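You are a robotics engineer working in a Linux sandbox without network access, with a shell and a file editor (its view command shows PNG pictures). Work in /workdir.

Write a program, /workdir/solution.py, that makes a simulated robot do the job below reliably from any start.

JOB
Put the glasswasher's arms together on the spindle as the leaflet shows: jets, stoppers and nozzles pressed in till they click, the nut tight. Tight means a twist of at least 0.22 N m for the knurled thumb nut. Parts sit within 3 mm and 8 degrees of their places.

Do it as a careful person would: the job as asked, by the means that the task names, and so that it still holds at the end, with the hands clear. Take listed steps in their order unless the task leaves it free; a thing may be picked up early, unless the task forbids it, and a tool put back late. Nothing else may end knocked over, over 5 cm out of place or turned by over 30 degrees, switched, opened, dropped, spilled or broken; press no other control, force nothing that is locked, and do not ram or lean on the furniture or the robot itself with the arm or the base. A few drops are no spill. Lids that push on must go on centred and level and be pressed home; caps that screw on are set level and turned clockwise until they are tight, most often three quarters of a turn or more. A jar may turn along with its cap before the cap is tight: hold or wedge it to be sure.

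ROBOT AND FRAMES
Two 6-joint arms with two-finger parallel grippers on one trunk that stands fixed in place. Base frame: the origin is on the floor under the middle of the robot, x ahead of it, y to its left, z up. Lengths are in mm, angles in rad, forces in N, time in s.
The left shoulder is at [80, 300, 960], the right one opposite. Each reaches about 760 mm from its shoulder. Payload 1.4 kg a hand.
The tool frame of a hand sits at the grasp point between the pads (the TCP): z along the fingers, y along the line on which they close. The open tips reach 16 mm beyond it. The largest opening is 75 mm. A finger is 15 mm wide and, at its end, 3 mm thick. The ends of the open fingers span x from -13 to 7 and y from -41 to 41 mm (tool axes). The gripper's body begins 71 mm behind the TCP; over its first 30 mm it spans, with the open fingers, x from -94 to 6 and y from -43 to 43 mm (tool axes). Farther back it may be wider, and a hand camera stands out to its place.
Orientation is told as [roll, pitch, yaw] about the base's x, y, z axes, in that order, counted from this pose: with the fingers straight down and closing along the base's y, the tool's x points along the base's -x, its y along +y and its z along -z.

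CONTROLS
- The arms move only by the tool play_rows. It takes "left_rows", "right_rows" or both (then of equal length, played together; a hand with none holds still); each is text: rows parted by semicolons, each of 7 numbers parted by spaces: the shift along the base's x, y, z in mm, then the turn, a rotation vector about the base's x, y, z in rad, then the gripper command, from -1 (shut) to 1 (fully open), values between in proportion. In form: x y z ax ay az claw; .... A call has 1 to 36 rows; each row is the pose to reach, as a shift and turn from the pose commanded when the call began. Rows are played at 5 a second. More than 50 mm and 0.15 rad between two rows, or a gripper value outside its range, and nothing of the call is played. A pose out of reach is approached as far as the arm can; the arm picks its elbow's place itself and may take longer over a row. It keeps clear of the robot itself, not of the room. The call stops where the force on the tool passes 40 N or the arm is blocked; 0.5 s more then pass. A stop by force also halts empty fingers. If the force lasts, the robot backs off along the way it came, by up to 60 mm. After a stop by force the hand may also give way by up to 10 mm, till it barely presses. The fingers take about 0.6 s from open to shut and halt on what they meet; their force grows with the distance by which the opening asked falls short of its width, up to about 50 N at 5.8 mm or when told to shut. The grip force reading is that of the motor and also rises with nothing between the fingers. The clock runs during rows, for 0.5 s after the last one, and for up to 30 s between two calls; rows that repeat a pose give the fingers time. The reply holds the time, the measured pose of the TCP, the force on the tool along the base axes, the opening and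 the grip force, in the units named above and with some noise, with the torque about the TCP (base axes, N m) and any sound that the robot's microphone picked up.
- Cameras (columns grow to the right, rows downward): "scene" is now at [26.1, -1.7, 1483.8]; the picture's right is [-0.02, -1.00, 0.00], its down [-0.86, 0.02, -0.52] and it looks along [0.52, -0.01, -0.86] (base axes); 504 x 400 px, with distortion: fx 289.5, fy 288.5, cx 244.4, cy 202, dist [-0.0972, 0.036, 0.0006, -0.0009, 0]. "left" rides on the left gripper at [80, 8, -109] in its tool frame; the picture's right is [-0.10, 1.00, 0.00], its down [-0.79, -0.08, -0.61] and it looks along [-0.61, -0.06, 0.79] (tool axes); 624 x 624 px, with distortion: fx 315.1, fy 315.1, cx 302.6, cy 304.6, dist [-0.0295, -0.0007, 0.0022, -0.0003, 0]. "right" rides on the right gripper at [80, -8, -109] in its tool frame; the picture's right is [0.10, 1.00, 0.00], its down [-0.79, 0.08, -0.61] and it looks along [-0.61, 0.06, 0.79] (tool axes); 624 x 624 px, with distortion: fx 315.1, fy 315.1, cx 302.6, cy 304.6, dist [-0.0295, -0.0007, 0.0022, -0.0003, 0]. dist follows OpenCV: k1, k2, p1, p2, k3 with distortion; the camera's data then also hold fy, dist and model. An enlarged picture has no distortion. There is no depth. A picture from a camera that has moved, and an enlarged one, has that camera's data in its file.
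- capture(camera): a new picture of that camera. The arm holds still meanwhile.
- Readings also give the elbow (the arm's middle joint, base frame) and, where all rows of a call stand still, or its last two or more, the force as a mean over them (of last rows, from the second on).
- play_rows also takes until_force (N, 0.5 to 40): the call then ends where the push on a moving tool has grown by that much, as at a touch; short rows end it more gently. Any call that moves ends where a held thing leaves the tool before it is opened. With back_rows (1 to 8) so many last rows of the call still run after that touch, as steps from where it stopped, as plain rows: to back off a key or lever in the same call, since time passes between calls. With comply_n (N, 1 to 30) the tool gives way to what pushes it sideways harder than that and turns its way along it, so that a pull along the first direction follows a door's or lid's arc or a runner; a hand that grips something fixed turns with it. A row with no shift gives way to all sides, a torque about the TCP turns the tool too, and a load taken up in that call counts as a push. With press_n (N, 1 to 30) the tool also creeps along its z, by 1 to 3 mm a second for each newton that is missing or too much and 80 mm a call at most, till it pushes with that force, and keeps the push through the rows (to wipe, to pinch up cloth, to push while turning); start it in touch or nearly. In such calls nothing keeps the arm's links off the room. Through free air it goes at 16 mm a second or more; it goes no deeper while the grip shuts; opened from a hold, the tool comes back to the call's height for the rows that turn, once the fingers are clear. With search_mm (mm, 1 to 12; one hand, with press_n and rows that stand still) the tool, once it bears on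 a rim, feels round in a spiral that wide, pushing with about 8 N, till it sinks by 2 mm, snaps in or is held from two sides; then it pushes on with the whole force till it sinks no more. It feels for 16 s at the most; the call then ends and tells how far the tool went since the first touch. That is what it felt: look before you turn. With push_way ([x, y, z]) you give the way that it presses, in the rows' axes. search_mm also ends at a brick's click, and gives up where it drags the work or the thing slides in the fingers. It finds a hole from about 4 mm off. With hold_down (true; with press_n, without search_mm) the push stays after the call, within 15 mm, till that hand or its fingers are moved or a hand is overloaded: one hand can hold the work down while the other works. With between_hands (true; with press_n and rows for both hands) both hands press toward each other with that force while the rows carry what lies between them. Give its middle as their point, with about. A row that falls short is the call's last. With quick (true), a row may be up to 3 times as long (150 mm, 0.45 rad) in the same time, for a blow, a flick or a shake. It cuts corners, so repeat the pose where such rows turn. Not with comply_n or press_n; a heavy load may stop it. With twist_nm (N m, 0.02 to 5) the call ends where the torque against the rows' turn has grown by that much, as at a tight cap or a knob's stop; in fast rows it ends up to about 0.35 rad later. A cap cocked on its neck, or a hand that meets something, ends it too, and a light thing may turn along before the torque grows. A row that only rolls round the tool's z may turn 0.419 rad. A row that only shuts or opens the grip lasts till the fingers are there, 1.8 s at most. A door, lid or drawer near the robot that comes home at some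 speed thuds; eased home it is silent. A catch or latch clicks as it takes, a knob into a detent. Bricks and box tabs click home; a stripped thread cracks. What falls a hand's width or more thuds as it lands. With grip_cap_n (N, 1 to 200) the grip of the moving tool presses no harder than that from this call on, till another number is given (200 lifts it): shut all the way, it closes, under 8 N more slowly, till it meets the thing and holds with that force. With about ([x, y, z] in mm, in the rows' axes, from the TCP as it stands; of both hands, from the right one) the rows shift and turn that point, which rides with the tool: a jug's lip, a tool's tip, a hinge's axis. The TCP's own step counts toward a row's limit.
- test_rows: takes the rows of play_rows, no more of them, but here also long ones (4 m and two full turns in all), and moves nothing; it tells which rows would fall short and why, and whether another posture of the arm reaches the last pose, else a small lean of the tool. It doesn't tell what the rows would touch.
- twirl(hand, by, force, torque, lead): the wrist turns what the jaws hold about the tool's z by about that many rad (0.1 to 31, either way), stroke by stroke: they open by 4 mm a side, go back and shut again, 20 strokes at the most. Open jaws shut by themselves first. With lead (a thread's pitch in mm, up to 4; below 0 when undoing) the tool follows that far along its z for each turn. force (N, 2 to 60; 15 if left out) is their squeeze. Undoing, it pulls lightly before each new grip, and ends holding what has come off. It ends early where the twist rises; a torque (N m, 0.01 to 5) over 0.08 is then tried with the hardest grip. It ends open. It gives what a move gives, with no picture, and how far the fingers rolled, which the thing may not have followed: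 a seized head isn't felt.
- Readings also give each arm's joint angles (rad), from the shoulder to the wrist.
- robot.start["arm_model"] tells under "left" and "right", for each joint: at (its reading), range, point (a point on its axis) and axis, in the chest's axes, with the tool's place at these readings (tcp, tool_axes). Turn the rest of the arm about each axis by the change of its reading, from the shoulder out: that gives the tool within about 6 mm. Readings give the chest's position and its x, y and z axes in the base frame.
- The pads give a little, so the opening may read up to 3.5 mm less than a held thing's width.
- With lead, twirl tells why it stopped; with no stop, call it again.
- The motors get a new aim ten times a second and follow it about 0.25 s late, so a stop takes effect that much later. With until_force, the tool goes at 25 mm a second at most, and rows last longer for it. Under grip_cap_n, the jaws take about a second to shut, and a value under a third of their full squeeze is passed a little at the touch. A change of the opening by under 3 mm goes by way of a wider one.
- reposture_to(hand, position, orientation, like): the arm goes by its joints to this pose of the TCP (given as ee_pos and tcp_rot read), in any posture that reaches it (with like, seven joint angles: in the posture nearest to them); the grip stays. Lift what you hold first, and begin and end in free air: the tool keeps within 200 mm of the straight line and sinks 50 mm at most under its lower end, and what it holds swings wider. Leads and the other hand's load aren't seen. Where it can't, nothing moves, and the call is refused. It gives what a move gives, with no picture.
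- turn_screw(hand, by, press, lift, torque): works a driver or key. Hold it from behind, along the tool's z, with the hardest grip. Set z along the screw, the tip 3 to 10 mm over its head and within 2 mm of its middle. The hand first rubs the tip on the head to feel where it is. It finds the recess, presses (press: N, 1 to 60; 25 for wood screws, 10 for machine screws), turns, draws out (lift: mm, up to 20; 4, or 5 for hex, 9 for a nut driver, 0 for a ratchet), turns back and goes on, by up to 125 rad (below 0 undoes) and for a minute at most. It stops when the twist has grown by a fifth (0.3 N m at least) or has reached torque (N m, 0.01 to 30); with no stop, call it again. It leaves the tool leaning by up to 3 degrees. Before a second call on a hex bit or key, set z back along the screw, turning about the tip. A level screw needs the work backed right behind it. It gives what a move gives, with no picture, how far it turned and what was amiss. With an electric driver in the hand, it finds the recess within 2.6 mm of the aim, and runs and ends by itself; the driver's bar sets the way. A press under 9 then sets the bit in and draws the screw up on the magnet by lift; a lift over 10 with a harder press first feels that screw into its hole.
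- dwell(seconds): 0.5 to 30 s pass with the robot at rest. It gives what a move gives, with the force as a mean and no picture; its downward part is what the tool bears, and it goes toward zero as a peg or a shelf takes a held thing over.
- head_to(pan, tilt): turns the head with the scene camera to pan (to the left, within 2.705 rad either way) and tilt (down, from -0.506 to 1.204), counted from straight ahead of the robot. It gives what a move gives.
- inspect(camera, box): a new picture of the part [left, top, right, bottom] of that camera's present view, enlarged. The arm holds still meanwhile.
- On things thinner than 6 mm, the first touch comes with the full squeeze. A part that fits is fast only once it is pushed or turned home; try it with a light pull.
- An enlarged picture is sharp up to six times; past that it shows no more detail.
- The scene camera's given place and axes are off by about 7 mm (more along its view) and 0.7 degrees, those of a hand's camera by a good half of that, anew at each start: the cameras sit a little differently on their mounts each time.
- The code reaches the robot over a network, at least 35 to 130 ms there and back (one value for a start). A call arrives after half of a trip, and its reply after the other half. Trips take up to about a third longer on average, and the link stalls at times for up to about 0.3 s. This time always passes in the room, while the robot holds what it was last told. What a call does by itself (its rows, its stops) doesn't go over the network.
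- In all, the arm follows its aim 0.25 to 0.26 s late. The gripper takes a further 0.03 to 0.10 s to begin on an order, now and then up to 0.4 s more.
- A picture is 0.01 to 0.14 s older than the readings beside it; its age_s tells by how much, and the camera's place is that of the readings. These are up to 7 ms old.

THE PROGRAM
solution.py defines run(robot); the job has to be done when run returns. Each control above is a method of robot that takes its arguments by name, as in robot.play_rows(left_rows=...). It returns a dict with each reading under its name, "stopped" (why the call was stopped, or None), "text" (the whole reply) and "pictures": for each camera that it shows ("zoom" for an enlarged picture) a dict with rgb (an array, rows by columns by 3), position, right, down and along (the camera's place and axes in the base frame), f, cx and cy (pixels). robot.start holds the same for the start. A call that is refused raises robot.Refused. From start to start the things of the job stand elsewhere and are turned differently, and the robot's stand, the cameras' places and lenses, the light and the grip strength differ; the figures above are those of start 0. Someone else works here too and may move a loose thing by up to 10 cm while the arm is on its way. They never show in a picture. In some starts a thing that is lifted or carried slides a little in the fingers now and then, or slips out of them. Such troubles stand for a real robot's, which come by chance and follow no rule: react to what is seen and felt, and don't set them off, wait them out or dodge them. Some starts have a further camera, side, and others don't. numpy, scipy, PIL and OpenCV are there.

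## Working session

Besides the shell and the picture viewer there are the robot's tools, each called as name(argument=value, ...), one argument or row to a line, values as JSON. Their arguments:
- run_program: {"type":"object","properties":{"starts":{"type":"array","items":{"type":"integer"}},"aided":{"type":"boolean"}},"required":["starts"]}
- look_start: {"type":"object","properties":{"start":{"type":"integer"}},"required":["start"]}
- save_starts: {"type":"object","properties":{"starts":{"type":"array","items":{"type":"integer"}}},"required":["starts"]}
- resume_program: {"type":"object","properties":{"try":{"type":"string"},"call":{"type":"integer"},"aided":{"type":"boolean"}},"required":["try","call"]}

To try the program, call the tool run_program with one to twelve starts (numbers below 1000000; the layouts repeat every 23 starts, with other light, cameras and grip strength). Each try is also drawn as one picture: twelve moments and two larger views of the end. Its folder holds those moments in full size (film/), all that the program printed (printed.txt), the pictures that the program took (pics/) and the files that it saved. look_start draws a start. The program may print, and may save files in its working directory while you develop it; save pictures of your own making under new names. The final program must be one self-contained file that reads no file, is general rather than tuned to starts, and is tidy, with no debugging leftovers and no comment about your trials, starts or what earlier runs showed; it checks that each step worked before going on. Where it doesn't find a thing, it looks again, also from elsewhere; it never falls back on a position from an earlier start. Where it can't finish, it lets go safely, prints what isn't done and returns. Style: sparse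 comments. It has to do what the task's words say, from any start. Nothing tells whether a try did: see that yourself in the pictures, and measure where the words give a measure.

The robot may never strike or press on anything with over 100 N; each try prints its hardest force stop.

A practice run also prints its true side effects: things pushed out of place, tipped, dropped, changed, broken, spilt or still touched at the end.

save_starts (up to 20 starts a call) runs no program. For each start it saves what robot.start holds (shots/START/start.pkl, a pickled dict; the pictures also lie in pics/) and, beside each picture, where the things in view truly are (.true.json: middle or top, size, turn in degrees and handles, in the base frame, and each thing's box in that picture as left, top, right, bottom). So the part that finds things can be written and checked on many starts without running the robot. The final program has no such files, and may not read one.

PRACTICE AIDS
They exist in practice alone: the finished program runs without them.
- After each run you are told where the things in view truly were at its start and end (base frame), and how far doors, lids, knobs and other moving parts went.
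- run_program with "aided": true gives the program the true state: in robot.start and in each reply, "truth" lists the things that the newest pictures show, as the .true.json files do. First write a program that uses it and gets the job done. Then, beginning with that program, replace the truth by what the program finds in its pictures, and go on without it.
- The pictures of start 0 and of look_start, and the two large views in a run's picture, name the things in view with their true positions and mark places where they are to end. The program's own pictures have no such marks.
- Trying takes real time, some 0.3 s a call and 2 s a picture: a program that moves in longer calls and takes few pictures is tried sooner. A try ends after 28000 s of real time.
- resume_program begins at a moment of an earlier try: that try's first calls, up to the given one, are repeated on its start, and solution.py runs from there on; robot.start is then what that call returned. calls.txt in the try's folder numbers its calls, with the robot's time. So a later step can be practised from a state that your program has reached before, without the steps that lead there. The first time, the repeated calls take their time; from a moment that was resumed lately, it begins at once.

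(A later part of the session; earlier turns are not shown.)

```bash
cd /workdir; cat src/e_edges.py src/f_calibration.py src/g_arm.py
```

```text
def smooth_step(values, low, high):
    return np.clip((values - low) / (high - low), 0, 1)


def likeness(rgb, colour, white):
    """How much each pixel looks like the named colour, from 0 to 1."""
    r, g, b = np.moveaxis((rgb + np.float32(6)) / white, -1, 0)
    top, low = np.maximum(np.maximum(r, g), b), np.minimum(np.minimum(r, g), b)
    if colour == "blue":
        return smooth_step(b / r, 1.25, 1.7)
    if colour == "red":
        return smooth_step(r / np.maximum(g, b), 1.75, 2.3) * smooth_step(g / b, 1.7, 1.35)
    if colour == "yellow":
        return smooth_step(g / b, 1.45, 1.95) * smooth_step(r / g, 1.95, 1.6)
    if colour == "green":
        return smooth_step(g / np.maximum(r, b), 1.08, 1.3)
    if colour == "black":
        return smooth_step(r / b, 1.26, 1.1) * smooth_step(top / low, 1.5, 1.3) * smooth_step(top, 1.75, 1.3)
    if colour == "white":
        return smooth_step(top / low, 1.3, 1.15) * smooth_step(low, 1.5, 2.1)
    return smooth_step(r / g, 1.19, 1.1) * smooth_step(top / low, 1.55, 1.35) * smooth_step(low, .8, 1.15)


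def resample(corners, pixels, spacing):
    """Even samples along a closed polygon: points in space and their directions."""
    lengths = norm(np.roll(pixels, -1, 0) - pixels) + 1e-6
    ends = np.cumsum(lengths)
    count = int(np.clip(ends[-1] / spacing, 12, 400))
    along = (np.arange(count) + .5) * ends[-1] / count
    index = np.searchsorted(ends, along)
    steps = (np.roll(corners, -1, 0) - corners)[index]
    return corners[index] + steps * (1 - (ends[index] - along) / lengths[index])[:, None], unit(steps)


def outline(picture, solids, pose, hidden_by=(), spacing=5.):
    """The edges that a thing shows: points and directions in its own frame, and their colours."""
    eye = apply(inverse(pose), picture.eye)
    found = []
    for solid in solids:
        local = picture.local(apply(pose, solid.points))
        if local[:, 2].min() < 15 or solid.colour is None:
            continue
        flat = (local[:, :2] / local[:, 2:] * picture.f).astype(np.float32)
        hull = cv2.convexHull(flat, returnPoints=False).ravel()
        curves = [(solid.points[hull], flat[hull], solid.colour)]
        for r, z, x, y in solid.rims:
            if (eye[2] - z) * np.sign(z - solid.centre[2]) > 5:
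                ring = circle(r, z, x, y)
                curves.append((ring, picture.project(apply(pose, ring)), ""))
        for corners, pixels, colour in curves:
            points, ways = resample(corners, pixels, spacing)
            keep = picture.shows(picture.project(apply(pose, points)), 6)
            for other in solids:
                if other is not solid and keep.any():
                    keep &= other.crossing(eye, points) > (1e9 if other.colour == colour else 1.002)
            found.append((points[keep], ways[keep], np.full(keep.sum(), colour, object)))
    if not found:
        return np.zeros((0, 3)), np.zeros((0, 3)), np.zeros(0, object)
    points, ways, colours = map(np.concatenate, zip(*found))
    keep = in_sight(picture, apply(pose, points), hidden_by)
    return points[keep], ways[keep], colours[keep]


def in_sight(picture, points, hidden_by):
    keep = np.ones(len(points), bool)
    for solids, pose in hidden_by:
        back = inverse(pose)
        eye, local = apply(back, picture.eye), apply(back, points)
        for solid in solids:
            keep &= solid.crossing(eye, local) > 1
    return keep


def find_edges(picture, points, ways, colours, reach):
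    """Looks across each edge for the likeliest step: its pixel, the normal and its strength."""
    pixels = picture.project(points)
    along = unit(picture.project(points + .2 * ways) - pixels)
    normals = np.c_[along[:, 1], -along[:, 0]]
    step = max(.5, reach / 20)
    offsets = np.arange(-reach - 8 * step, reach + 8.1 * step, step)
    lines = pixels[:, None] + offsets[:, None] * normals[:, None]
    profile = np.mean([sample(picture.rgb, lines + k * along[:, None]) for k in (-1.5, 0, 1.5)], 0, np.float32)
    slope = ndimage.gaussian_filter1d(profile, max(.8 / step, 1.), axis=1, order=1)
    strength = norm(slope) / step
    weight = np.sqrt(strength / (profile.mean(-1) + 30))
    for colour in set(colours) - {""}:
        rows = colours == colour
        inside = ndimage.uniform_filter1d(likeness(profile[rows], colour, picture.white), 3, axis=1)
        weight[rows] *= .15 + np.maximum(np.roll(inside, 4, 1) - np.roll(inside, -4, 1), 0)
    peak = (strength >= np.roll(strength, 1, 1)) & (strength > np.roll(strength, -1, 1)) & (np.abs(offsets) <= reach)
    score = weight * peak * np.exp(-.5 * (offsets / reach) ** 2)
    best = np.clip(score.argmax(1), 1, len(offsets) - 2)
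    rows = np.arange(len(best))
    a, b, c = (strength[rows, best + k] for k in (-1, 0, 1))
    shift = offsets[best] + step * np.clip(.5 * (a - c) / np.minimum(a - 2 * b + c, -1e-6), -.5, .5)
    return pixels + shift[:, None] * normals, normals, smooth_step(score[rows, best], .03, .16)


def fit_pose(views, solids, pose, spread, reaches, pivot=(0, 0, 0), prior=None):
    """Fits a thing's pose to its edges in several pictures.

    views holds (picture, what hides it) pairs, spread the prior's deviations (shift of the pivot, then
    turn), and reaches the search widths in mm. Returns the pose, the share of its edges that are seen
    where they belong, and the covariance.
    """
    prior = pose if prior is None else prior
    spread = np.asarray(spread, float)
    stiffness = np.linalg.inv(spread) if spread.ndim == 2 else np.diag(spread ** -2.)
    hinge = frame(position=pivot)
    share, hessian = 0., stiffness
    for reach in reaches:
        edges = []
        for picture, hidden_by in views:
            scale = picture.f / max(picture.local(apply(pose, pivot))[2], 60)
            points, ways, colours = outline(picture, solids, pose, hidden_by)
            if len(points) > 5:
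                width = max(reach * scale, 2.)
                found = find_edges(picture, apply(pose, points), ways @ pose[:3, :3].T, colours, width)
                edges.append((picture, points, width, max(1., .3 * scale), *found))
        if not edges:
            return pose, 0., np.linalg.inv(stiffness)
        for softness in (.6, .35, .25, .2):
            centre = apply(pose, pivot)
            hessian, gradient = stiffness.copy(), stiffness @ gap(pose @ hinge, prior @ hinge)
            good = total = 0
            for picture, points, width, near, pixels, normals, strength in edges:
                world = apply(pose, points)
                local = picture.local(world)
                miss = ((picture.project(world) - pixels) * normals).sum(1)
                slope = np.c_[normals, -(normals * local[:, :2]).sum(1) / local[:, 2]] * (picture.f / local[:, 2:])
                slope = slope @ picture.pose[:3, :3].T
                jacobian = np.c_[slope, np.cross(world - centre, slope)]
                weight = strength / (1 + (miss / max(softness * width, .6 * near)) ** 2) ** 2
                weight /= (.5 * near) ** 2 * (4 + len(points) / 25)
                hessian += jacobian.T * weight @ jacobian
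                gradient += jacobian.T @ (weight * miss)
                good, total = good + strength @ np.exp(-.8 * (miss / near) ** 2), total + len(points)
            step = -np.linalg.solve(hessian, gradient)
            pose = moved(pose @ hinge, step[:3], step[3:]) @ inverse(hinge)
            share = good / total
    return pose, share, np.linalg.inv(hessian)


def covered(picture, things=(), grow=5):
    """Mask of the pixels that the gripper, or one of these (solids, pose) pairs, may cover."""
    mask = np.zeros(picture.rgb.shape[:2], np.uint8)
    for solids, pose in [(gripper(picture.opening)[:-2], picture.tool), *things]:
        for solid in solids:
            points = apply(pose, solid.points)
            points = points[picture.local(points)[:, 2] > 5]
            if len(points):
                cv2.fillConvexPoly(mask, cv2.convexHull(picture.project(points).round().astype(np.int32)), 1)
    return cv2.dilate(mask, np.ones((2 * grow + 1,) * 2, np.uint8))


def gripper_grey(picture):
    """The gripper's colour, which serves as the reference for neutral grey and for brightness."""
    patch = [(x, side * (picture.opening / 2 + y), z) for side in (-1, 1)
             for x, y, z in ((5, 9, -35), (5, 12, -45), (5, 18, -45), (5, 14, -40))]
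    return np.median(sample(picture.rgb, picture.project(apply(picture.tool, patch))[None])[0], 0) + np.float32(6)


def fit_fingers(chain, pictures):
    """Finds where the fingers truly are from the one thing that all of a hand's pictures share."""
    still = copy(pictures[0])
    still.rgb = np.median([picture.rgb for picture in pictures], 0).astype(np.uint8)
    still.white = gripper_grey(still)
    cover = [([box((-150, 30), (-80, 80), (-44, -95), None)], still.tool)]
    tool, share, _ = fit_pose([(still, cover)], gripper(still.opening)[:4], still.tool,
                              vec(3, 3, 3, .005, .005, .005), (6, 4, 2, 1, .7))
    if share > .4:
        chain.grip = chain.grip @ inverse(still.tool) @ tool
    return share


def keypoints(picture):
    sift = cv2.SIFT_create(1500, contrastThreshold=.015, enable_precise_upscale=True)
    free = 1 - covered(picture, grow=16)
    points, descriptors = sift.detectAndCompute(cv2.cvtColor(picture.rgb, cv2.COLOR_RGB2GRAY), free)
    small = [k for k, point in enumerate(points) if point.size < 14]
    if len(small) < 2:
        return np.zeros((0, 2)), np.zeros((0, 128), np.float32)
    descriptors = descriptors[small]
    return np.array([points[k].pt for k in small]), np.sqrt(descriptors / descriptors.sum(1, keepdims=True))


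def match_keypoints(pictures):
    """All keypoints (picture, pixel) and the index pairs of those that look alike."""
    features = [keypoints(picture) for picture in pictures]
    first = np.cumsum([0] + [len(f[0]) for f in features])
    pairs = []
    for i, (_, one) in enumerate(features):
        for j, (_, other) in enumerate(features[:i]):
            if not len(one) or not len(other):
                continue
            alike = one @ other.T
            rows, best = np.arange(len(one)), alike.argmax(1)
            top, mutual = alike[rows, best], alike.argmax(0)[best] == rows
            alike[rows, best] = 0
            good = mutual & (1 - top < .66 * (1 - alike.max(1)))
            pairs.append(np.c_[first[i] + rows[good], first[j] + best[good]])
    owners = np.repeat(np.arange(len(pictures)), np.diff(first))
    return owners, np.vstack([p.normalise(f[0]) for p, f in zip(pictures, features) if len(f[0])]), np.vstack(pairs)


class Calibration:
    """Adjusts both arms' errors, and a small deviation of each picture, to what the pictures show."""

    DEVIATION = vec(.5, .5, .5, .09 * DEG, .09 * DEG, .09 * DEG)

    def __init__(self, chains, pictures):
        self.chains, self.pictures = chains, pictures
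        self.count = len(Chain.MEAN)
        self.mean = np.r_[Chain.MEAN, Chain.MEAN, np.zeros(6 * len(pictures))]
        spread = np.r_[Chain.SPREAD, Chain.SPREAD, np.tile(self.DEVIATION, len(pictures))]
        covariance = np.diag(spread ** 2)
        heights = [2, self.count + 2]
        covariance[np.ix_(heights, heights)] += 15 ** 2
        self.stiffness = np.linalg.inv(covariance)
        self.state = self.mean.copy()
        self.owners, self.seen, self.pairs = match_keypoints(pictures)
        self.update()

    def update(self):
        n = self.count
        self.slopes = np.c_[np.zeros((6 * len(self.pictures), 2 * n)), np.eye(6 * len(self.pictures))]
        for k, (side, chain) in enumerate(self.chains.items()):
            chain.errors = self.state[k * n:k * n + n]
            for i, picture in enumerate(self.pictures):
                if picture.side == side:
                    pose, self.slopes[6 * i:6 * i + 6, k * n:k * n + n] = chain.true_camera(picture)
                    own = self.state[2 * n + 6 * i:2 * n + 6 * i + 6]
                    picture.pose = moved(pose, own[:3], own[3:])
                    picture.tool = picture.pose @ inverse(pose) @ chain.true_tool(picture.joints, picture.play)
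        self.poses = np.array([picture.pose for picture in self.pictures])

    def step(self, hessian, gradient):
        total = self.slopes.T @ hessian @ self.slopes + self.stiffness
        change = -np.linalg.solve(total, self.slopes.T @ gradient + self.stiffness @ (self.state - self.mean))
        self.state = self.state + change
        self.update()
        return self.slopes @ change

    def rays(self, owners, seen):
        return unit(np.einsum("nij,nj->ni", self.poses[owners, :3, :3], np.c_[seen, np.ones(len(seen))]))

    def pair_misses(self):
        """By what angle the two rays of each pair miss each other, and its derivatives."""
        a, b = self.owners[self.pairs.T]
        u, v = self.rays(self.owners, self.seen)[self.pairs.T]
        base = self.poses[b, :3, 3] - self.poses[a, :3, 3]
        normal = np.cross(u, v)
        by_u, by_v = np.cross(u, np.cross(v, base)), np.cross(v, np.cross(base, u))
        scale = np.sqrt(norm(by_u) ** 2 + norm(by_v) ** 2) + 1e-6
        miss = (normal * base).sum(1) / scale
        by_base = normal / scale[:, None] - (miss / norm(base) ** 2)[:, None] * base
        ahead = ((np.cross(base, v) * normal).sum(1) > 0) & ((np.cross(base, u) * normal).sum(1) > 0)
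        return miss, np.c_[-by_base, by_u / scale[:, None], by_base, by_v / scale[:, None]], ahead

    def align_pairs(self):
        columns = (6 * self.owners[self.pairs][:, :, None] + np.arange(6)).ravel()
        for tolerance in (.06, .04, .03, .02, .014, .01, .007, .005, .003, .002, .0015):
            miss, slopes, ahead = self.pair_misses()
            root = ahead / (1 + (miss / tolerance) ** 2) / max(.002, 1.5 * tolerance)
            jacobian = sparse.csr_matrix(((slopes * root[:, None]).ravel(), columns, np.arange(0, slopes.size + 1, 12)),
                                         (len(miss), 6 * len(self.pictures)))
            self.step((jacobian.T @ jacobian).toarray(), jacobian.T @ (miss * root))

    def tracks(self):
        miss, _, ahead = self.pair_misses()
        pairs = self.pairs[ahead & (np.abs(miss) < .003)]
        graph = sparse.coo_matrix((np.ones(len(pairs)), pairs.T), (len(self.owners),) * 2)
        labels = connected_components(graph, directed=False)[1]
        keys, counts = np.unique(labels * 1000 + self.owners, return_counts=True)
        keep = (np.bincount(labels)[labels] >= 2) & ~np.isin(labels, keys[counts > 1] // 1000)
        return self.owners[keep], np.unique(labels[keep], return_inverse=True)[1], self.seen[keep]

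    def adjust(self):
        """Bundle adjustment."""
        owners, ids, seen = self.tracks()
        points = meeting_points(self.poses[owners, :3, 3], self.rays(owners, seen), ids)
        rows = np.arange(0, 2 * len(ids) + 1)
        for tolerance in (3, 2, 1.2, .8, .6, .5, .5):
            axes, lever = self.poses[owners, :3, :3], points[ids] - self.poses[owners, :3, 3]
            local = np.einsum("nji,nj->ni", axes, lever)
            depth = np.maximum(local[:, 2:], 30)
            miss = 315 * (local[:, :2] / depth - seen)
            root = (local[:, 2] > 60) / (1 + (norm(miss) / (2 * tolerance)) ** 2) / .4
            slope = np.concatenate([np.broadcast_to(np.eye(2), (len(ids), 2, 2)), -(local[:, :2] / depth)[..., None]], 2)
            slope = slope @ axes.transpose(0, 2, 1) * (315 * root / depth[:, 0])[:, None, None]
            miss = (miss * root[:, None]).ravel()
            by_camera = sparse.csr_matrix((np.concatenate([-slope, slope @ skew(lever)], 2).ravel(),
                                           np.repeat(6 * owners[:, None] + np.arange(6), 2, 0).ravel(), 6 * rows),
                                          (len(miss), 6 * len(self.pictures)))
            by_point = sparse.csr_matrix((slope.ravel(), np.repeat(3 * ids[:, None] + np.arange(3), 2, 0).ravel(), 3 * rows))
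            blocks = np.tile(1e-5 * np.eye(3), (len(points), 1, 1))
            np.add.at(blocks, ids, slope.transpose(0, 2, 1) @ slope)
            pull = by_point.T @ miss
            loose = sparse.bsr_matrix((np.linalg.inv(blocks), np.arange(len(points)), np.arange(len(points) + 1)))
            link = by_camera.T @ by_point
            change = self.step((by_camera.T @ by_camera - link @ loose @ link.T).toarray(),
                               by_camera.T @ miss - link @ (loose @ pull))
            points -= (loose @ (pull + link.T @ change)).reshape(-1, 3)


def meeting_points(origins, rays, ids):
    across = np.eye(3) - rays[:, :, None] * rays[:, None]
    left, right = np.tile(1e-9 * np.eye(3), (ids.max() + 1, 1, 1)), np.zeros((ids.max() + 1, 3, 1))
    np.add.at(left, ids, across)
    np.add.at(right, ids, across @ origins[..., None])
    return np.linalg.solve(left, right)[..., 0]


class Arm:
    """Moves one arm. Its soft joints trail the command by a lag of friction, which is learnt and made up for."""

    STIFFNESS = vec(80, 80, 80, 10, 10, 10)  # N m per rad
    BAND = vec(5, 20, 16, 15, 12, 10) / 1000

    def __init__(self, robot, side):
        self.robot, self.side = robot, side
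        self.chain = Chain(robot.start["arm_model"][side], np.array(robot.start["chest position"]))
        self.ahead, self.behind = self.BAND.copy(), -self.BAND
        self.claw, self.way, self.lost = 1., np.zeros(6), False
        self.read(robot.start)
        self.aim = self.q

    def read(self, reply):
        roll, pitch, yaw = reply[self.side + "_tcp_rot"]
        axes = turn(yaw * UP) @ turn([0, pitch, 0]) @ turn([roll, 0, 0]) @ TOOL_DOWN
        joints = np.array(reply[self.side + "_joint angles"])[JOINTS]
        finer = self.chain.solve(frame(axes, reply[self.side + "_ee_pos"]))
        self.q = joints if finer is None or np.abs(finer - joints).max() > .05 else finer
        self.opening = reply[self.side + "_opening"]
        self.force = np.array(reply.get(self.side + "_mean force", reply[self.side + "_ft_force"]))
        self.torque = np.array(reply[self.side + "_torque"])
        self.reply = reply

    @property
    def pose(self):
        return self.chain.true_tool(self.q, self.way)

    def wait(self, seconds):
        self.read(self.robot.dwell(seconds=seconds))

    def send(self, aims, claw=None, **options):
        """Plays commanded joint angles as rows; tells why the call was stopped, if it was."""
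        self.claw = self.claw if claw is None else claw
        for first in range(0, len(aims), 36):
            origin = self.chain.forward(self.aim)
            rows = [[*gap(self.chain.forward(aim), origin), self.claw] for aim in aims[first:first + 36]]
            text = "; ".join(" ".join(f"{value:.5f}" for value in row) for row in rows)
            self.read(self.robot.play_rows(**{self.side + "_rows": text}, **options))
            self.aim = aims[first + len(rows) - 1]
            self.lost |= any("out of reach" in key for key in self.reply)
            if self.reply["stopped"]:
                self.aim, self.lost = self.q, True
                break
        return self.reply["stopped"]

    def resync(self):
        """After a stop the command is no longer known; this sets it anew, in free air."""
        if self.lost:
            pose = self.chain.forward(self.q)
            angles = Rotation.from_matrix(pose[:3, :3] @ TOOL_DOWN).as_euler("xyz")
            try:
                self.robot.reposture_to(hand=self.side, position=pose[:3, 3].tolist(), orientation=angles.tolist(),
                                        like=np.insert(self.q, 2, 0).tolist())
                self.aim, self.lost = self.q, False
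                self.wait(.5)
            except self.robot.Refused:
                pass

    def rows_to(self, start, end, step):
        """Even joint steps in which the tool goes no farther than step."""
        count = int(np.abs(end - start)[:3].max() / .12) + 1
        while True:
            path = np.linspace(start, end, count + 1)
            poses = [self.chain.forward(q) for q in path]
            worst = max(max(norm(g[:3]) / step, norm(g[3:]) / .14) for g in map(gap, poses[1:], poses))
            if worst <= 1:
                return list(path[1:])
            count = max(count + 1, int(count * worst))

    def follow(self, path, step=45., rest=2, pause=False, free=True, **options):
        """Takes the joints through these angles, each led by its lag, and eases out."""
        aims, last, way = [self.aim], self.q, np.zeros(6)
        for q in path:
            moves = np.abs(q - last) > .0007
            if pause and not moves.any() and len(path) > 1 and q is not path[-1]:
                continue
            way = np.where(moves, np.sign(q - last), way)
            last = np.where(moves, q, last)
            lead = np.select([way > 0, way < 0], [self.ahead, self.behind], self.aim - self.q)
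            if len(aims) == 1 and step < 45:
                aims += self.rows_to(self.aim, self.q + lead, 45.)
            if pause and len(aims) > 1:
                aims += [aims[-1]]
            aims += self.rows_to(aims[-1], last + lead, step)
        aims[-1:] = [aims[-1] + share * (aims[-2] - aims[-1]) for share in (.45, .18, .05, 0)]
        stopped = self.send(aims[1:] + aims[-1:] * rest, **options)
        lag = self.aim - self.q
        self.way = np.where(np.abs(lag) > .3 * self.BAND, np.sign(lag), self.way)
        if free and not self.lost:
            learn = .5 * (way == self.way) * (np.abs(lag) < 3 * self.BAND)
            self.ahead += learn * (way > 0) * (lag - self.ahead)
            self.behind += learn * (way < 0) * (lag - self.behind)
        return stopped

    def jacobian(self, point, q=None):
        _, axes, points, _ = self.chain.true_walk(self.q if q is None else q, self.way)
        return np.c_[np.cross(axes, point - points), axes].T

    def near_angles(self, goal, point):
        """Angles that bring a point of the tool to its place at the goal and spare the wrist small changes."""
        q = self.chain.reach(goal, -.02)
        if q is None:
            raise Trouble("out of reach")
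        spared = (np.abs(q - self.q) < .012) & (np.arange(6) >= 4)
        q = np.where(spared, self.q, q)
        miss = apply(goal, point) - apply(self.chain.true_tool(q, self.way), point)
        q[:3] += np.linalg.solve(self.jacobian(apply(goal, point), q)[:3, :3], miss)
        return q

    def nudge(self, goal, point=(0, 0, 0), step=3., **options):
        return self.follow([self.near_angles(goal, point)], step, **options)

    def push(self, goal, point, force):
        """Bears down on a point with a force, bending each joint just as far as that takes."""
        q = self.near_angles(goal, point)
        bend = self.jacobian(apply(goal, point), q)[2] * -force / 1000 / self.STIFFNESS
        return self.follow([q + bend], 4., free=False)

    def line(self, end, start=None, step=15.):
        """Joint angles along a straight line of the true tool."""
        start = self.pose if start is None else start
        whole = gap(end, start)
        count = int(max(norm(whole[:3]) / step, norm(whole[3:]) / .1)) + 1
        path = [self.chain.reach(moved(start, *np.split(whole * k / count, 2)), -.02) for k in range(1, count + 1)]
        if any(q is None for q in path):
            raise Trouble("out of reach")
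        return path

    def glide(self, end, step=20., **options):
        return self.follow(self.line(end, step=step), step, **options)

    def set_opening(self, opening, **options):
        self.send([self.aim] * 3, float(np.clip(opening / 37.5 - 1, -1, 1)), **options)

    def look(self, window=None):
        """A picture of the hand camera, or of a window of its view."""
        if window is None:
            data = self.robot.capture(camera=self.side)["pictures"][self.side]
        else:
            data = self.robot.inspect(camera=self.side, box=window)["pictures"]["zoom"]
        picture = Picture(data, self.side, self.q, self.way, self.opening)
        self.chain.place(picture)
        return picture
```

```bash
cd /workdir; cat src/h_scene.py src/i_finding.py src/j_hand.py src/k_plans.py
```

```text
class Thing:
    def __init__(self, kind, pose):
        self.kind, self.pose = kind, pose
        self.fitted = False

    @property
    def middle(self):
        return apply(self.pose, self.kind.centre)

    @property
    def upright(self):
        return tilt_of(self.pose) < 25 * DEG

    def distance(self, points, within=30.):
        """Each point's distance from the thing, exact only up to within."""
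        local = apply(inverse(self.pose), points)
        result = np.full(len(points), within)
        near = np.flatnonzero((np.abs(local - self.kind.centre) < self.kind.half + within).all(1))
        if len(near):
            local = local[near]
            low, high = local.min(0) - within, local.max(0) + within
            for solid in self.kind.solids:
                if (solid.low < high).all() and (solid.high > low).all():
                    result[near] = np.minimum(result[near], solid.distance(local))
        return result


class Scene:
    """What is known of the things on the table."""

    def __init__(self, things=None):
        self.things = [Thing(PLATFORM, np.eye(4))] if things is None else things

    def of(self, *kinds):
        return [thing for thing in self.things if thing.kind in kinds]

    def without(self, *things):
        return Scene([thing for thing in self.things if thing not in things])

    def plus(self, *things):
        return Scene(self.things + list(things))

    def ground(self, points):
        """Height of the table, the stand's plates or the rack under each point."""
        height = np.full(points.shape[:-1], TABLE)
        for thing in self.of(STAND, RACK):
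            local = apply(inverse(thing.pose), points)[..., :2]
            for solid in thing.kind.solids[:2]:
                height[(np.abs(local) < solid.high[:2]).all(-1)] = TABLE + solid.high[2]
        return height

    def clearance(self, points, berth=0., within=15.):
        """The least distance of these points from the table and the things, less their berth."""
        gaps = np.minimum(points[:, 2] - TABLE, within)
        low, high = points.min(0), points.max(0)
        for thing in self.things:
            centre = apply(thing.pose, thing.kind.centre)
            reach = np.abs(thing.pose[:3, :3]) @ thing.kind.half + within
            if (centre - reach < high).all() and (centre + reach > low).all():
                gaps = np.minimum(gaps, thing.distance(points, within))
        return (gaps - berth).min()

    def views(self, pictures, point, radius, most=6):
        """The nearest pictures that show this place, each with what may stand in the way."""
        views = []
        for picture in sorted(pictures, key=lambda p: norm(p.eye - point)):
            depth = picture.local(point)[2]
            if depth < 40 or not picture.shows(picture.project(point), 8 - max(radius - 25, 0) * picture.f / depth):
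                continue
            hiding = [(gripper(picture.opening)[:-2], picture.tool)]
            ray = np.linspace(picture.eye, point, 60)
            hiding += [(thing.kind.solids, thing.pose) for thing in self.things
                       if thing.distance(ray, radius + 6).min() < radius + 5]
            around = point + vec((0, 0, 4), (.6, 0, 0), (-.6, 0, 0), (0, .6, 0), (0, -.6, 0)) * [radius, radius, 1]
            if in_sight(picture, around, hiding).sum() >= 3:
                views.append((picture, hiding))
            if len(views) == most:
                break
        return views


class Overhead:
    """What several pictures agree on, seen from above."""

    CELL = 2.5

    def __init__(self, pictures, low=(240, -780), high=(900, 700)):
        self.pictures = pictures
        self.xs, self.ys = (np.arange(a, b, self.CELL) for a, b in zip(low, high))
        self.grid = np.stack(np.broadcast_arrays(self.xs[:, None], self.ys, TABLE), -1)

    def colours(self, heights, names, hiding=()):
        """For each colour, how much the places at these heights show of it."""
        points = self.grid.copy()
        points[..., 2] = heights
        total, weights = np.zeros((len(names),) + points.shape[:2]), np.full(points.shape[:2], 1e-4)
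        for picture in self.pictures:
            pixels = picture.project(points)
            rays = picture.eye - points
            seen = picture.shows(pixels) & (picture.local(points)[..., 2] > 40)
            seen &= sample(covered(picture, hiding, 3), pixels) == 0
            weight = rays[seen][:, 2] / norm(rays[seen]) ** 2
            rgb = sample(picture.rgb, pixels)[seen]
            weights[seen] += weight
            for layer, name in zip(total, names):
                layer[seen] += weight * likeness(rgb, name, picture.white)
        return dict(zip(names, (total / weights).astype(np.float32)))

    def stencil(self, kind, yaw):
        """Positive on a thing's footprint and negative in a band round it."""
        half = int((kind.radius + 20) / self.CELL)
        inside = np.zeros((2 * half + 1,) * 2, np.uint8)
        solids = [box((0, 45), kind.half[1] * vec(-1, 1), (0, 1), None)] if kind is LEAFLET else kind.solids[:2]
        for solid in solids:
            corners = apply(level((0, 0, 0), yaw), solid.points)[:, 1::-1] / self.CELL + half
            cv2.fillConvexPoly(inside, cv2.convexHull((corners * 8).round().astype(np.int32)), 1, shift=3)
        distance = cv2.distanceTransform(1 - inside, cv2.DIST_L2, 3) * self.CELL
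        band = (distance > 4) & (distance < 15)
        if kind is LEAFLET:
            band[half + 12:] = False
        return (inside / inside.sum() - band / band.sum()).astype(np.float32)

    def places(self, kind, layer, count):
        """The likeliest places of a kind of thing, best first, as level poses."""
        span = {STAND: 90, RACK: 90, LEAFLET: 24}.get(kind, 0 if kind.round else 90)
        yaws = np.arange(-span, span + 1, 3) * DEG
        best, best_yaw = np.full(layer.shape, -1., np.float32), np.zeros(layer.shape)
        for yaw in yaws:
            score = cv2.filter2D(layer, -1, self.stencil(kind, yaw), borderType=cv2.BORDER_CONSTANT)
            best_yaw[score > best] = yaw
            best = np.maximum(best, score)
        peaks = np.argwhere((best == ndimage.maximum_filter(best, 7 if kind.round else 15)) & (best > .12))
        peaks = sorted(map(tuple, peaks), key=lambda cell: -best[cell])[:count]
        return [(level(self.grid[cell], best_yaw[cell]), best[cell]) for cell in peaks]


def slack(kind, pose, shift, height=.7):
    """How far a thing may lie from this pose of rest: shift, then turn."""
    if not kind.round:
        return vec(shift, shift, height, height / 200, height / 200, .05)
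    if abs(pose[2, 2]) < .7:
        return vec(shift, shift, height, .06, .06, .3)
    tilt = .1 if pose[2, 3] > TABLE + 9 and pose[2, 2] > 0 else .01
    return vec(shift, shift, height + 10 * tilt, tilt, tilt, .001)


def rests(kind, place, scene):
    """The poses in which a round part may rest near a place, the usual ones first."""
    under = scene.ground(place[None])[0]
    grounds = sorted(set(scene.ground(place + circle(9, 0))) | {under}, key=lambda ground: abs(ground - under))
    feet = [np.r_[place[:2], ground] for ground in grounds]
    poses = [level(foot - kind.stem * UP) for foot in feet if kind.stem and foot[2] > TABLE + 10]
    poses += [level(foot) for foot in feet]
    if kind.stem or kind is NUT:
        poses.append(frame(turn([np.pi, 0, 0]), feet[0] + kind.height * UP))
    if kind.stem or kind is SLEEVE:
        poses += [level(feet[0] + kind.radius * UP, yaw) @ frame(turn([0, np.pi / 2, 0]), [-kind.height / 2, 0, 0])
                  for yaw in np.arange(0, 360 if kind.stem else 180, 36) * DEG]
    return poses


def filling(views, kind, pose):
    """Share of the thing's silhouettes that has its colour."""
    points = apply(pose, kind.centre + .7 * (kind.skin[kind.skin[:, 2] > kind.waist[0]] - kind.centre))
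    if kind is NUT:
        points = apply(pose, circle(12, kind.height))
    shares = []
    for picture, hiding in views:
        pixels = picture.project(points)
        keep = picture.shows(pixels) & in_sight(picture, points, hiding)
        if keep.any():
            shares.append(likeness(sample(picture.rgb, pixels[keep][None]), kind.colour, picture.white).mean())
    return np.mean(shares) if shares else 0.


def identify(kind, place, scene, pictures, height=.7):
    """The pose of rest near a place that best fits the pictures, and how well it does."""
    if not kind.round:
        views = scene.views(pictures, apply(place, kind.centre), kind.radius * .7, 8)
        return fit_pose(views, kind.solids, place, slack(kind, place, 8, height), (9, 6, 4, 2, 1.5))[:2]
    middle = apply(place, kind.centre)
    views = scene.views(pictures, np.r_[middle[:2], scene.ground(middle[None])[0] + kind.height / 2], kind.radius + 3)
    best, best_share = place, 0.
    for start in rests(kind, middle, scene):
        if best_share > .8 and abs(start[2, 2]) < .7 <= abs(best[2, 2]):
            break
        spread = slack(kind, start, 4, height)
        pose, share, _ = fit_pose(views, kind.solids, start, spread, (5, 3, 1.5), kind.centre)
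        share -= .01 * ((apply(pose, kind.centre) - apply(start, kind.centre))[2] / spread[2]) ** 2
        share -= .04 * (start[2, 2] < .7)
        if share > best_share and filling(views, kind, pose) > .4:
            best, best_share = pose, share
        elif best_share == 0 and abs(start[2, 2]) < .7 and filling(views, kind, pose) < .2:
            break
    return best, best_share


def find_things(scene, overhead, kinds, height=.7):
    """Adds to the scene what it lacks of these kinds, as far as the pictures show it."""
    def add(kind, layer):
        missing = kind.count - len(scene.of(kind))
        found = []
        for place, score in overhead.places(kind, layer, missing + 2 + 2 * kind.round):
            if kind is LEAFLET:
                place = place @ LEAFLET_LEAN
            elif any(thing.distance(place[None, :3, 3] + [0, 0, 22 if thing.kind is RACK else 10])[0] < 2
                     for thing in scene.things):
                continue
            pose, share = identify(kind, place, scene, overhead.pictures, height)
            found.append((share + score / 2, share, Thing(kind, pose)))
            if sum(share > .5 for _, share, _ in found) >= missing:
                break
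        for _, share, thing in sorted(found, key=lambda entry: -entry[0]):
            apart = all(norm(thing.middle - other.middle) > 12 for other in scene.things)
            if share > .25 and apart and len(scene.of(kind)) < kind.count:
                thing.share = share
                scene.things.append(thing)

    def hiding(supports):
        return [(thing.kind.solids if supports or thing.kind not in (STAND, RACK) else thing.kind.solids[2:], thing.pose)
                for thing in scene.things]

    lacking = [kind for kind in kinds if len(scene.of(kind)) < kind.count]
    for kind in lacking:
        if not kind.round:
            level_of = {STAND: 5, RACK: 20, LEAFLET: 5}.get(kind, 16)
            add(kind, overhead.colours(TABLE + level_of, [kind.colour], hiding(True))[kind.colour])
    for kind in lacking:
        if kind.round:
            heights = scene.ground(overhead.grid) + (17 if kind is NUT else 11)
            add(kind, overhead.colours(heights, [kind.colour], hiding(kind in (NUT, BUSH)))[kind.colour])


def levelling(scene):
    """The change of frame that sets the things' feet on a level table."""
    feet = np.array([thing.pose[:3, 3] for thing in scene.things
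                     if thing.upright and thing.kind not in (LEAFLET, PLATFORM)])
    ground = np.array([TABLE if not thing.kind.round else scene.ground(thing.pose[None, :3, 3])[0]
                       for thing in scene.things if thing.upright and thing.kind not in (LEAFLET, PLATFORM)])
    centre = feet.mean(0)
    basis, off = np.c_[np.ones(len(feet)), (feet - centre)[:, :2]], feet[:, 2] - ground
    plane = vec(np.median(off), 0, 0)
    for tolerance in (4, 2, 1, 1):
        weights = 4 * (ground < TABLE + 10) / (1 + ((basis @ plane - off) / tolerance) ** 2) ** 2
        plane = np.linalg.solve(basis.T * weights @ basis + np.diag([1e-3, 4e4, 4e4]), basis.T @ (weights * off))
    rotation = tip_onto(unit(vec(-plane[1], -plane[2], 1)), UP)
    return frame(rotation, centre - rotation @ centre - plane[0] * UP)


class Hand(Arm):
    """An arm that knows what it holds and keeps clear of the things in the scene."""

    def __init__(self, robot, side):
        super().__init__(robot, side)
        self.held = self.hold = self.lens = None  # hold: the held thing's pose in the tool frame
        self.home = frame(tool_axes(0, 0), [260, SIDES[side] * 480, 1000])

    def clearance(self, scene, tool, opening, q=None, within=15.):
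        points, ways, berth = gripper_skin()
        points = apply(tool, points + opening * ways)
        if q is not None:
            _, axes, joints, _ = self.chain.walk(q)
            wrist = [joints[3], (joints[2] + 3 * joints[3]) / 4, joints[4] + 20 * unit(joints[4] - joints[5])]
            wrist_gap = scene.clearance(np.array(wrist), 50., within + 50)
            return min(wrist_gap, scene.clearance(points, berth, within + 4))
        return scene.clearance(points, berth, within + 4)

    def room_at(self, scene, q, within=25.):
        tool = self.chain.true_tool(q)
        room = self.clearance(scene, tool, self.opening, q, within)
        if self.held:
            room = min(room, scene.clearance(apply(tool @ self.hold, self.held.kind.skin), 0., within))
        return room

    def lifted(self, q, height):
        """Angles for the tool raised to a height, drawn toward the shoulder if need be."""
        pose = self.chain.true_tool(q)
        if pose[2, 3] > height - 5:
            return q
        inward = unit((self.chain.shoulder - pose[:3, 3]) * [1, 1, 0])
        for back in (0, 15, 35, 60, 90):
            raised = self.chain.reach(moved(pose, (height - pose[2, 3]) * UP + back * inward), .01)
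            if raised is not None:
                return raised
        return None

    def is_clear(self, scene, path):
        """Whether a path keeps its distance, which may taper toward both ends."""
        lever = 100 + (self.held.kind.radius if self.held else 0)
        samples = [path[0]]
        for a, b in zip(path, path[1:]):
            step = gap(self.chain.forward(b), self.chain.forward(a))
            length = max(norm(step[:3]) + lever * norm(step[3:]), 250 * np.abs(b - a)[:3].max())
            samples += list(np.linspace(a, b, int(length / 12) + 2)[1:])
        tools = np.array([self.chain.forward(q)[:3, 3] for q in samples])
        first, last = (self.room_at(scene, q) - 1.5 for q in (path[0], path[-1]))
        wanted = np.minimum(16, np.minimum(first + .06 * norm(tools - tools[0]), last + .06 * norm(tools - tools[-1])))
        order = np.argsort(np.arange(len(samples)) % 4, kind="stable")
        return all(self.room_at(scene, samples[k]) >= wanted[k] for k in order)

    def routes(self, goal):
        yield [goal]
        start, end = (self.chain.true_tool(q)[:3, 3] for q in (self.q, goal))
        for height in (820, 860, 905, 950, 1000):
            up, over = self.lifted(self.q, height), self.lifted(goal, height)
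            if up is None or over is None or height < min(start[2], end[2]) + 5:
                continue
            yield [up, over, goal]
            for share in (1., .5, 0.):
                tucked = (up + over) / 2 if share == .5 else (up if share else over).copy()
                tucked[0], tucked[5] = (up[0] + over[0]) / 2, up[5] + (1 - share) * (over[5] - up[5])
                pose = self.chain.true_tool(tucked)
                pose[:3, 3] += 90 * unit((self.chain.shoulder - pose[:3, 3]) * [1, 1, 0])
                if (tucked := self.chain.reach(pose)) is not None:
                    yield [up, tucked, over, goal]

    def travel(self, scene, pose):
        """Goes to a pose by the lowest way that is clear."""
        self.resync()
        goal = self.chain.reach(pose, -.01)
        if goal is None:
            raise Trouble("out of reach")
        scene = scene.without(self.held)
        for route in self.routes(goal):
            if self.is_clear(scene, [self.q, *route]):
                if self.follow(route, 40., pause=True):
                    raise Trouble("stopped on the way")
                return
        raise Trouble("no clear way")

    def settle_at(self, goal, point=(0, 0, 0), within=.6, tries=4):
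        """Nudges till a point of the tool is where it would be at the goal; tells the miss that is left."""
        for _ in range(tries):
            if norm(apply(goal, point) - apply(self.pose, point)) < within:
                break
            self.nudge(goal, point)
        return apply(self.pose, point) - apply(goal, point)

    def look(self, window=None):
        picture = super().look(window)
        if self.lens is not None:
            picture.white = self.lens.white
        return picture

    def camera_at(self, tool):
        """What the camera would be with the tool at this pose."""
        camera = copy(self.lens)
        camera.pose, camera.tool = tool @ inverse(self.lens.tool) @ self.lens.pose, tool
        return camera

    def zoom(self, point, radius):
        camera = self.camera_at(self.pose)
        half = np.clip(radius * camera.f / max(camera.local(point)[2], 1), 52, 300)
        centre = np.clip(camera.project(point), half, camera.size - 1 - half)
        return self.look([int(value) for value in (*(centre - half), *(centre + half))])


PAD = np.array([(6, 16), (-7, 16), (-18, 1), (-28, -10.5), (6, -10.5)])
HEADINGS = np.arange(-180, 180, 15) * DEG


def pad_point(lean, depth):
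    """The point of the tool that lies amid the pads, at a depth above their lowest corner."""
    ahead, up = vec(-np.cos(lean), np.sin(lean)), vec(-np.sin(lean), -np.cos(lean))
    heights = PAD @ up - (PAD @ up).min() - depth
    cuts = [a + (b - a) * p / (p - q)
            for a, b, p, q in zip(PAD, np.roll(PAD, -1, 0), heights, np.roll(heights, -1)) if p * q < 0]
    middle, corner = np.mean(cuts, 0), PAD[heights.argmin()]
    off = (middle - corner) @ ahead
    if abs(lean) > 20 * DEG:
        middle = middle - ahead * (off - np.clip(off, -4, 4))
    return vec(middle[0], 0, middle[1])


def sites(thing):
    """Where a thing can be gripped: point, depth of the fingertips below it, width, headings, cost."""
    kind, pose = thing.kind, thing.pose
    low, high = kind.waist
    if not kind.round:
        along = yaw_of(pose) + vec(0, np.pi)
        width, hub = 2 * kind.solids[0].high[1], kind.solids[1].high[1]
        for x in (hub + 13, 66, 100):
            for side in (-1, 1):
                yield apply(pose, [side * x, 0, 11]), 7.5, width, along, x / 60
        for (x, z), ring in list(zip(kind.sockets, kind.solids[2:]))[:2]:
            yield apply(pose, [x, 0, z - 2]), 3.8, 2 * ring.high[1], HEADINGS, 4.
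    elif abs(pose[2, 2]) < .7:
        along = np.arctan2(pose[1, 2], pose[0, 2]) + vec(0, np.pi)
        for shift in (0, 2, 3.5):
            yield apply(pose, [0, 0, (low + high) / 2 + shift]), min(kind.radius - 1.8, 6), 2 * kind.radius, along, shift / 5
    else:
        ends = sorted(apply(pose, [(0, 0, low), (0, 0, high)]), key=lambda point: point[2])
        depth = min(high - low - 5, 8)
        yield ends[1] - min(3.3 + (high - low) // 20 * 4, 8) * UP, depth, 2 * kind.radius, HEADINGS, 0.


class Grasp:
    def __init__(self, hand, thing, tool, width, cost):
        self.hand, self.thing, self.tool, self.width, self.cost = hand, thing, tool, width, cost
        self.hold = inverse(tool) @ thing.pose
        self.opening = self.lift = None


class Goal:
    """Where a thing is to go. It comes down from rise above there and may be let go up to drop above there."""

    def __init__(self, poses, rise=25., drop=0., spin=False):
        self.poses, self.rise, self.drop, self.spin = poses, rise, drop, spin

    def tools(self, hold):
        """The tool's poses that would put the held thing there."""
        tools = [pose @ inverse(hold) for pose in self.poses]
        if not self.spin:
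            return tools
        centre, tool = self.poses[0][:3, 3], tools[0]
        heading = np.arctan2(-tool[0, 1], tool[1, 1])
        return [level(centre, turned - heading) @ level(-centre) @ tool for turned in HEADINGS]


def posture_cost(hand, tool):
    """How awkward a pose is for the arm; None if it is plainly out of reach."""
    q = hand.chain.angles(tool)
    if q is None or hand.chain.room(q) < -.15:
        return None
    lean = np.arccos(np.clip(-tool[2, 2], -1, 1))
    return (lean / .6) ** 2 * .5 + .3 * q[5] ** 2 + 5 * max(.3 - hand.chain.room(q), 0)


class Planner:
    """Chooses the hand, the grip and the way of putting down."""

    LEANS = vec(0, 12, 22, 30, 38, 45, -12, -22) * DEG
    STEEP = vec(-33, -28, 50) * DEG

    def __init__(self, hands, scene):
        self.hands, self.scene, self.known = hands, scene, {}

    def grasps(self, thing, hand):
        leans = self.LEANS if thing.upright else np.r_[self.LEANS, self.STEEP]
        for point, depth, width, headings, cost in sites(thing):
            for lean in leans:
                on_pad = pad_point(lean, depth)
                for heading in headings:
                    axes = tool_axes(heading, lean)
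                    tool = frame(axes, point - axes @ on_pad)
                    if (awkward := posture_cost(hand, tool)) is not None:
                        yield Grasp(hand, thing, tool, width, cost + awkward)

    def hidden(self, hand, scene, tool, point):
        """Whether something stands between the hand's camera and a point."""
        eye = hand.camera_at(tool).eye
        return scene.clearance(np.linspace(eye, point + 22 * unit(eye - point), 30), within=5.) < 2

    def check_grasp(self, grasp):
        """Fills in how the grasp is approached; tells the cost of its tight spots, or None if it cannot be had."""
        hand, tool, kind = grasp.hand, grasp.tool, grasp.thing.kind
        others = self.scene.without(grasp.thing)
        q = hand.chain.reach(tool)
        if q is None:
            return None
        for play in (7, 4.5, 3):
            grasp.opening = grasp.width + 2 * play
            room = hand.clearance(others, tool, grasp.opening, q)
            if room > (1.4 if play > 3 else .7):
                break
        else:
            return None
        if not kind.round and hand.clearance(Scene([grasp.thing]), tool, grasp.opening) < .5:
            return None
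        for way in (UP, unit(UP - tool[:3, 2]), -tool[:3, 2], unit(UP * .3 - tool[:3, 2] * [1, 1, 0])):
            grasp.lift = 4 * UP + 36 * way
            poses = [moved(tool, grasp.lift * share) for share in (1, .3, .6)]
            if hand.chain.reach(poses[0]) is None:
                continue
            rooms = [min(hand.clearance(others, pose, grasp.opening),
                         others.clearance(apply(pose @ grasp.hold, kind.skin)) + 1) for pose in poses]
            if min(rooms) > min(room, 2) - .3:
                blind = self.hidden(hand, others, poses[0], apply(tool, [0, 0, 10]))
                return (7 - play) / 4 + max(1.8 - room, 0) + max(8 - rooms[0], 0) / 4 + 1.5 * blind + .3 * (way is not UP)
        return None

    def check_put(self, hand, thing, hold, width, tool, goal):
        """The cost of putting down with this pose of the tool, and the height of letting go; or None."""
        key = (hand.side, id(goal), *(tool[:3] * [50, 50, 50, 2]).round().ravel())
            self.known[key] = None
            others = self.scene.without(thing)
            lowest, tightest = None, 15.
            for height in np.linspace(goal.rise, 0, int(goal.rise / 9) + 1):
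                pose = moved(tool, height * UP)
                q = hand.chain.reach(pose)
                room = -1 if q is None else hand.clearance(others, pose, width + 7, q)
                if room < (.4 if height == 0 else 1.5):
                    break
                lowest, tightest = height, min(tightest, room + 5 * (height == 0))
            if lowest is not None and lowest <= goal.drop:
                above = moved(tool, max(goal.rise - 15, 0) * UP)
                blind = self.hidden(hand, others, above, (above @ hold)[:3, 3])
                self.known[key] = lowest / 25 + max(6 - tightest, 0) / 3 + 2 * blind, lowest

    def put(self, hand, thing, hold, width, goal, bound=np.inf):
        """The best (cost, pose of the tool at the goal, height of letting go), or None."""
        options = [(posture_cost(hand, tool), tool) for tool in goal.tools(hold)]
        best = None
        for cost, tool in sorted((o for o in options if o[0] is not None), key=lambda option: option[0]):
            if cost >= bound:
                break
            checked = self.check_put(hand, thing, hold, width, tool, goal)
            if checked and cost + checked[0] < bound:
                bound = cost + checked[0]
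                best = bound, tool, checked[1]
        return best

    def move(self, things, goal, bound=np.inf, shunned=()):
        """The best grasp that takes one of the things to the goal, and its cost; or None."""
        options = [grasp for thing in things for hand in self.hands for grasp in self.grasps(thing, hand)]
        best, puts = None, {}
        for grasp in sorted(options, key=lambda option: option.cost):
            if grasp.cost >= bound:
                break
            cost = grasp.cost + sum(2. for tool in shunned if (np.abs(gap(tool, grasp.tool)) < [8] * 3 + [.4] * 3).all())
            shape = grasp.hold[:3, 2:] if goal.spin else grasp.hold[:3]
            key = (grasp.hand.side, *(shape * ([50, 2] if goal.spin else [50, 50, 50, 2])).round().ravel())
            if key not in puts:
                puts[key] = self.put(grasp.hand, grasp.thing, grasp.hold, grasp.width, goal, bound - grasp.cost)
            if puts[key] is None or cost + puts[key][0] >= bound:
                continue
            tight = self.check_grasp(grasp)
            if tight is not None and cost + tight + puts[key][0] < bound:
                bound = cost + tight + puts[key][0]
                best = grasp, bound
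        return best
```

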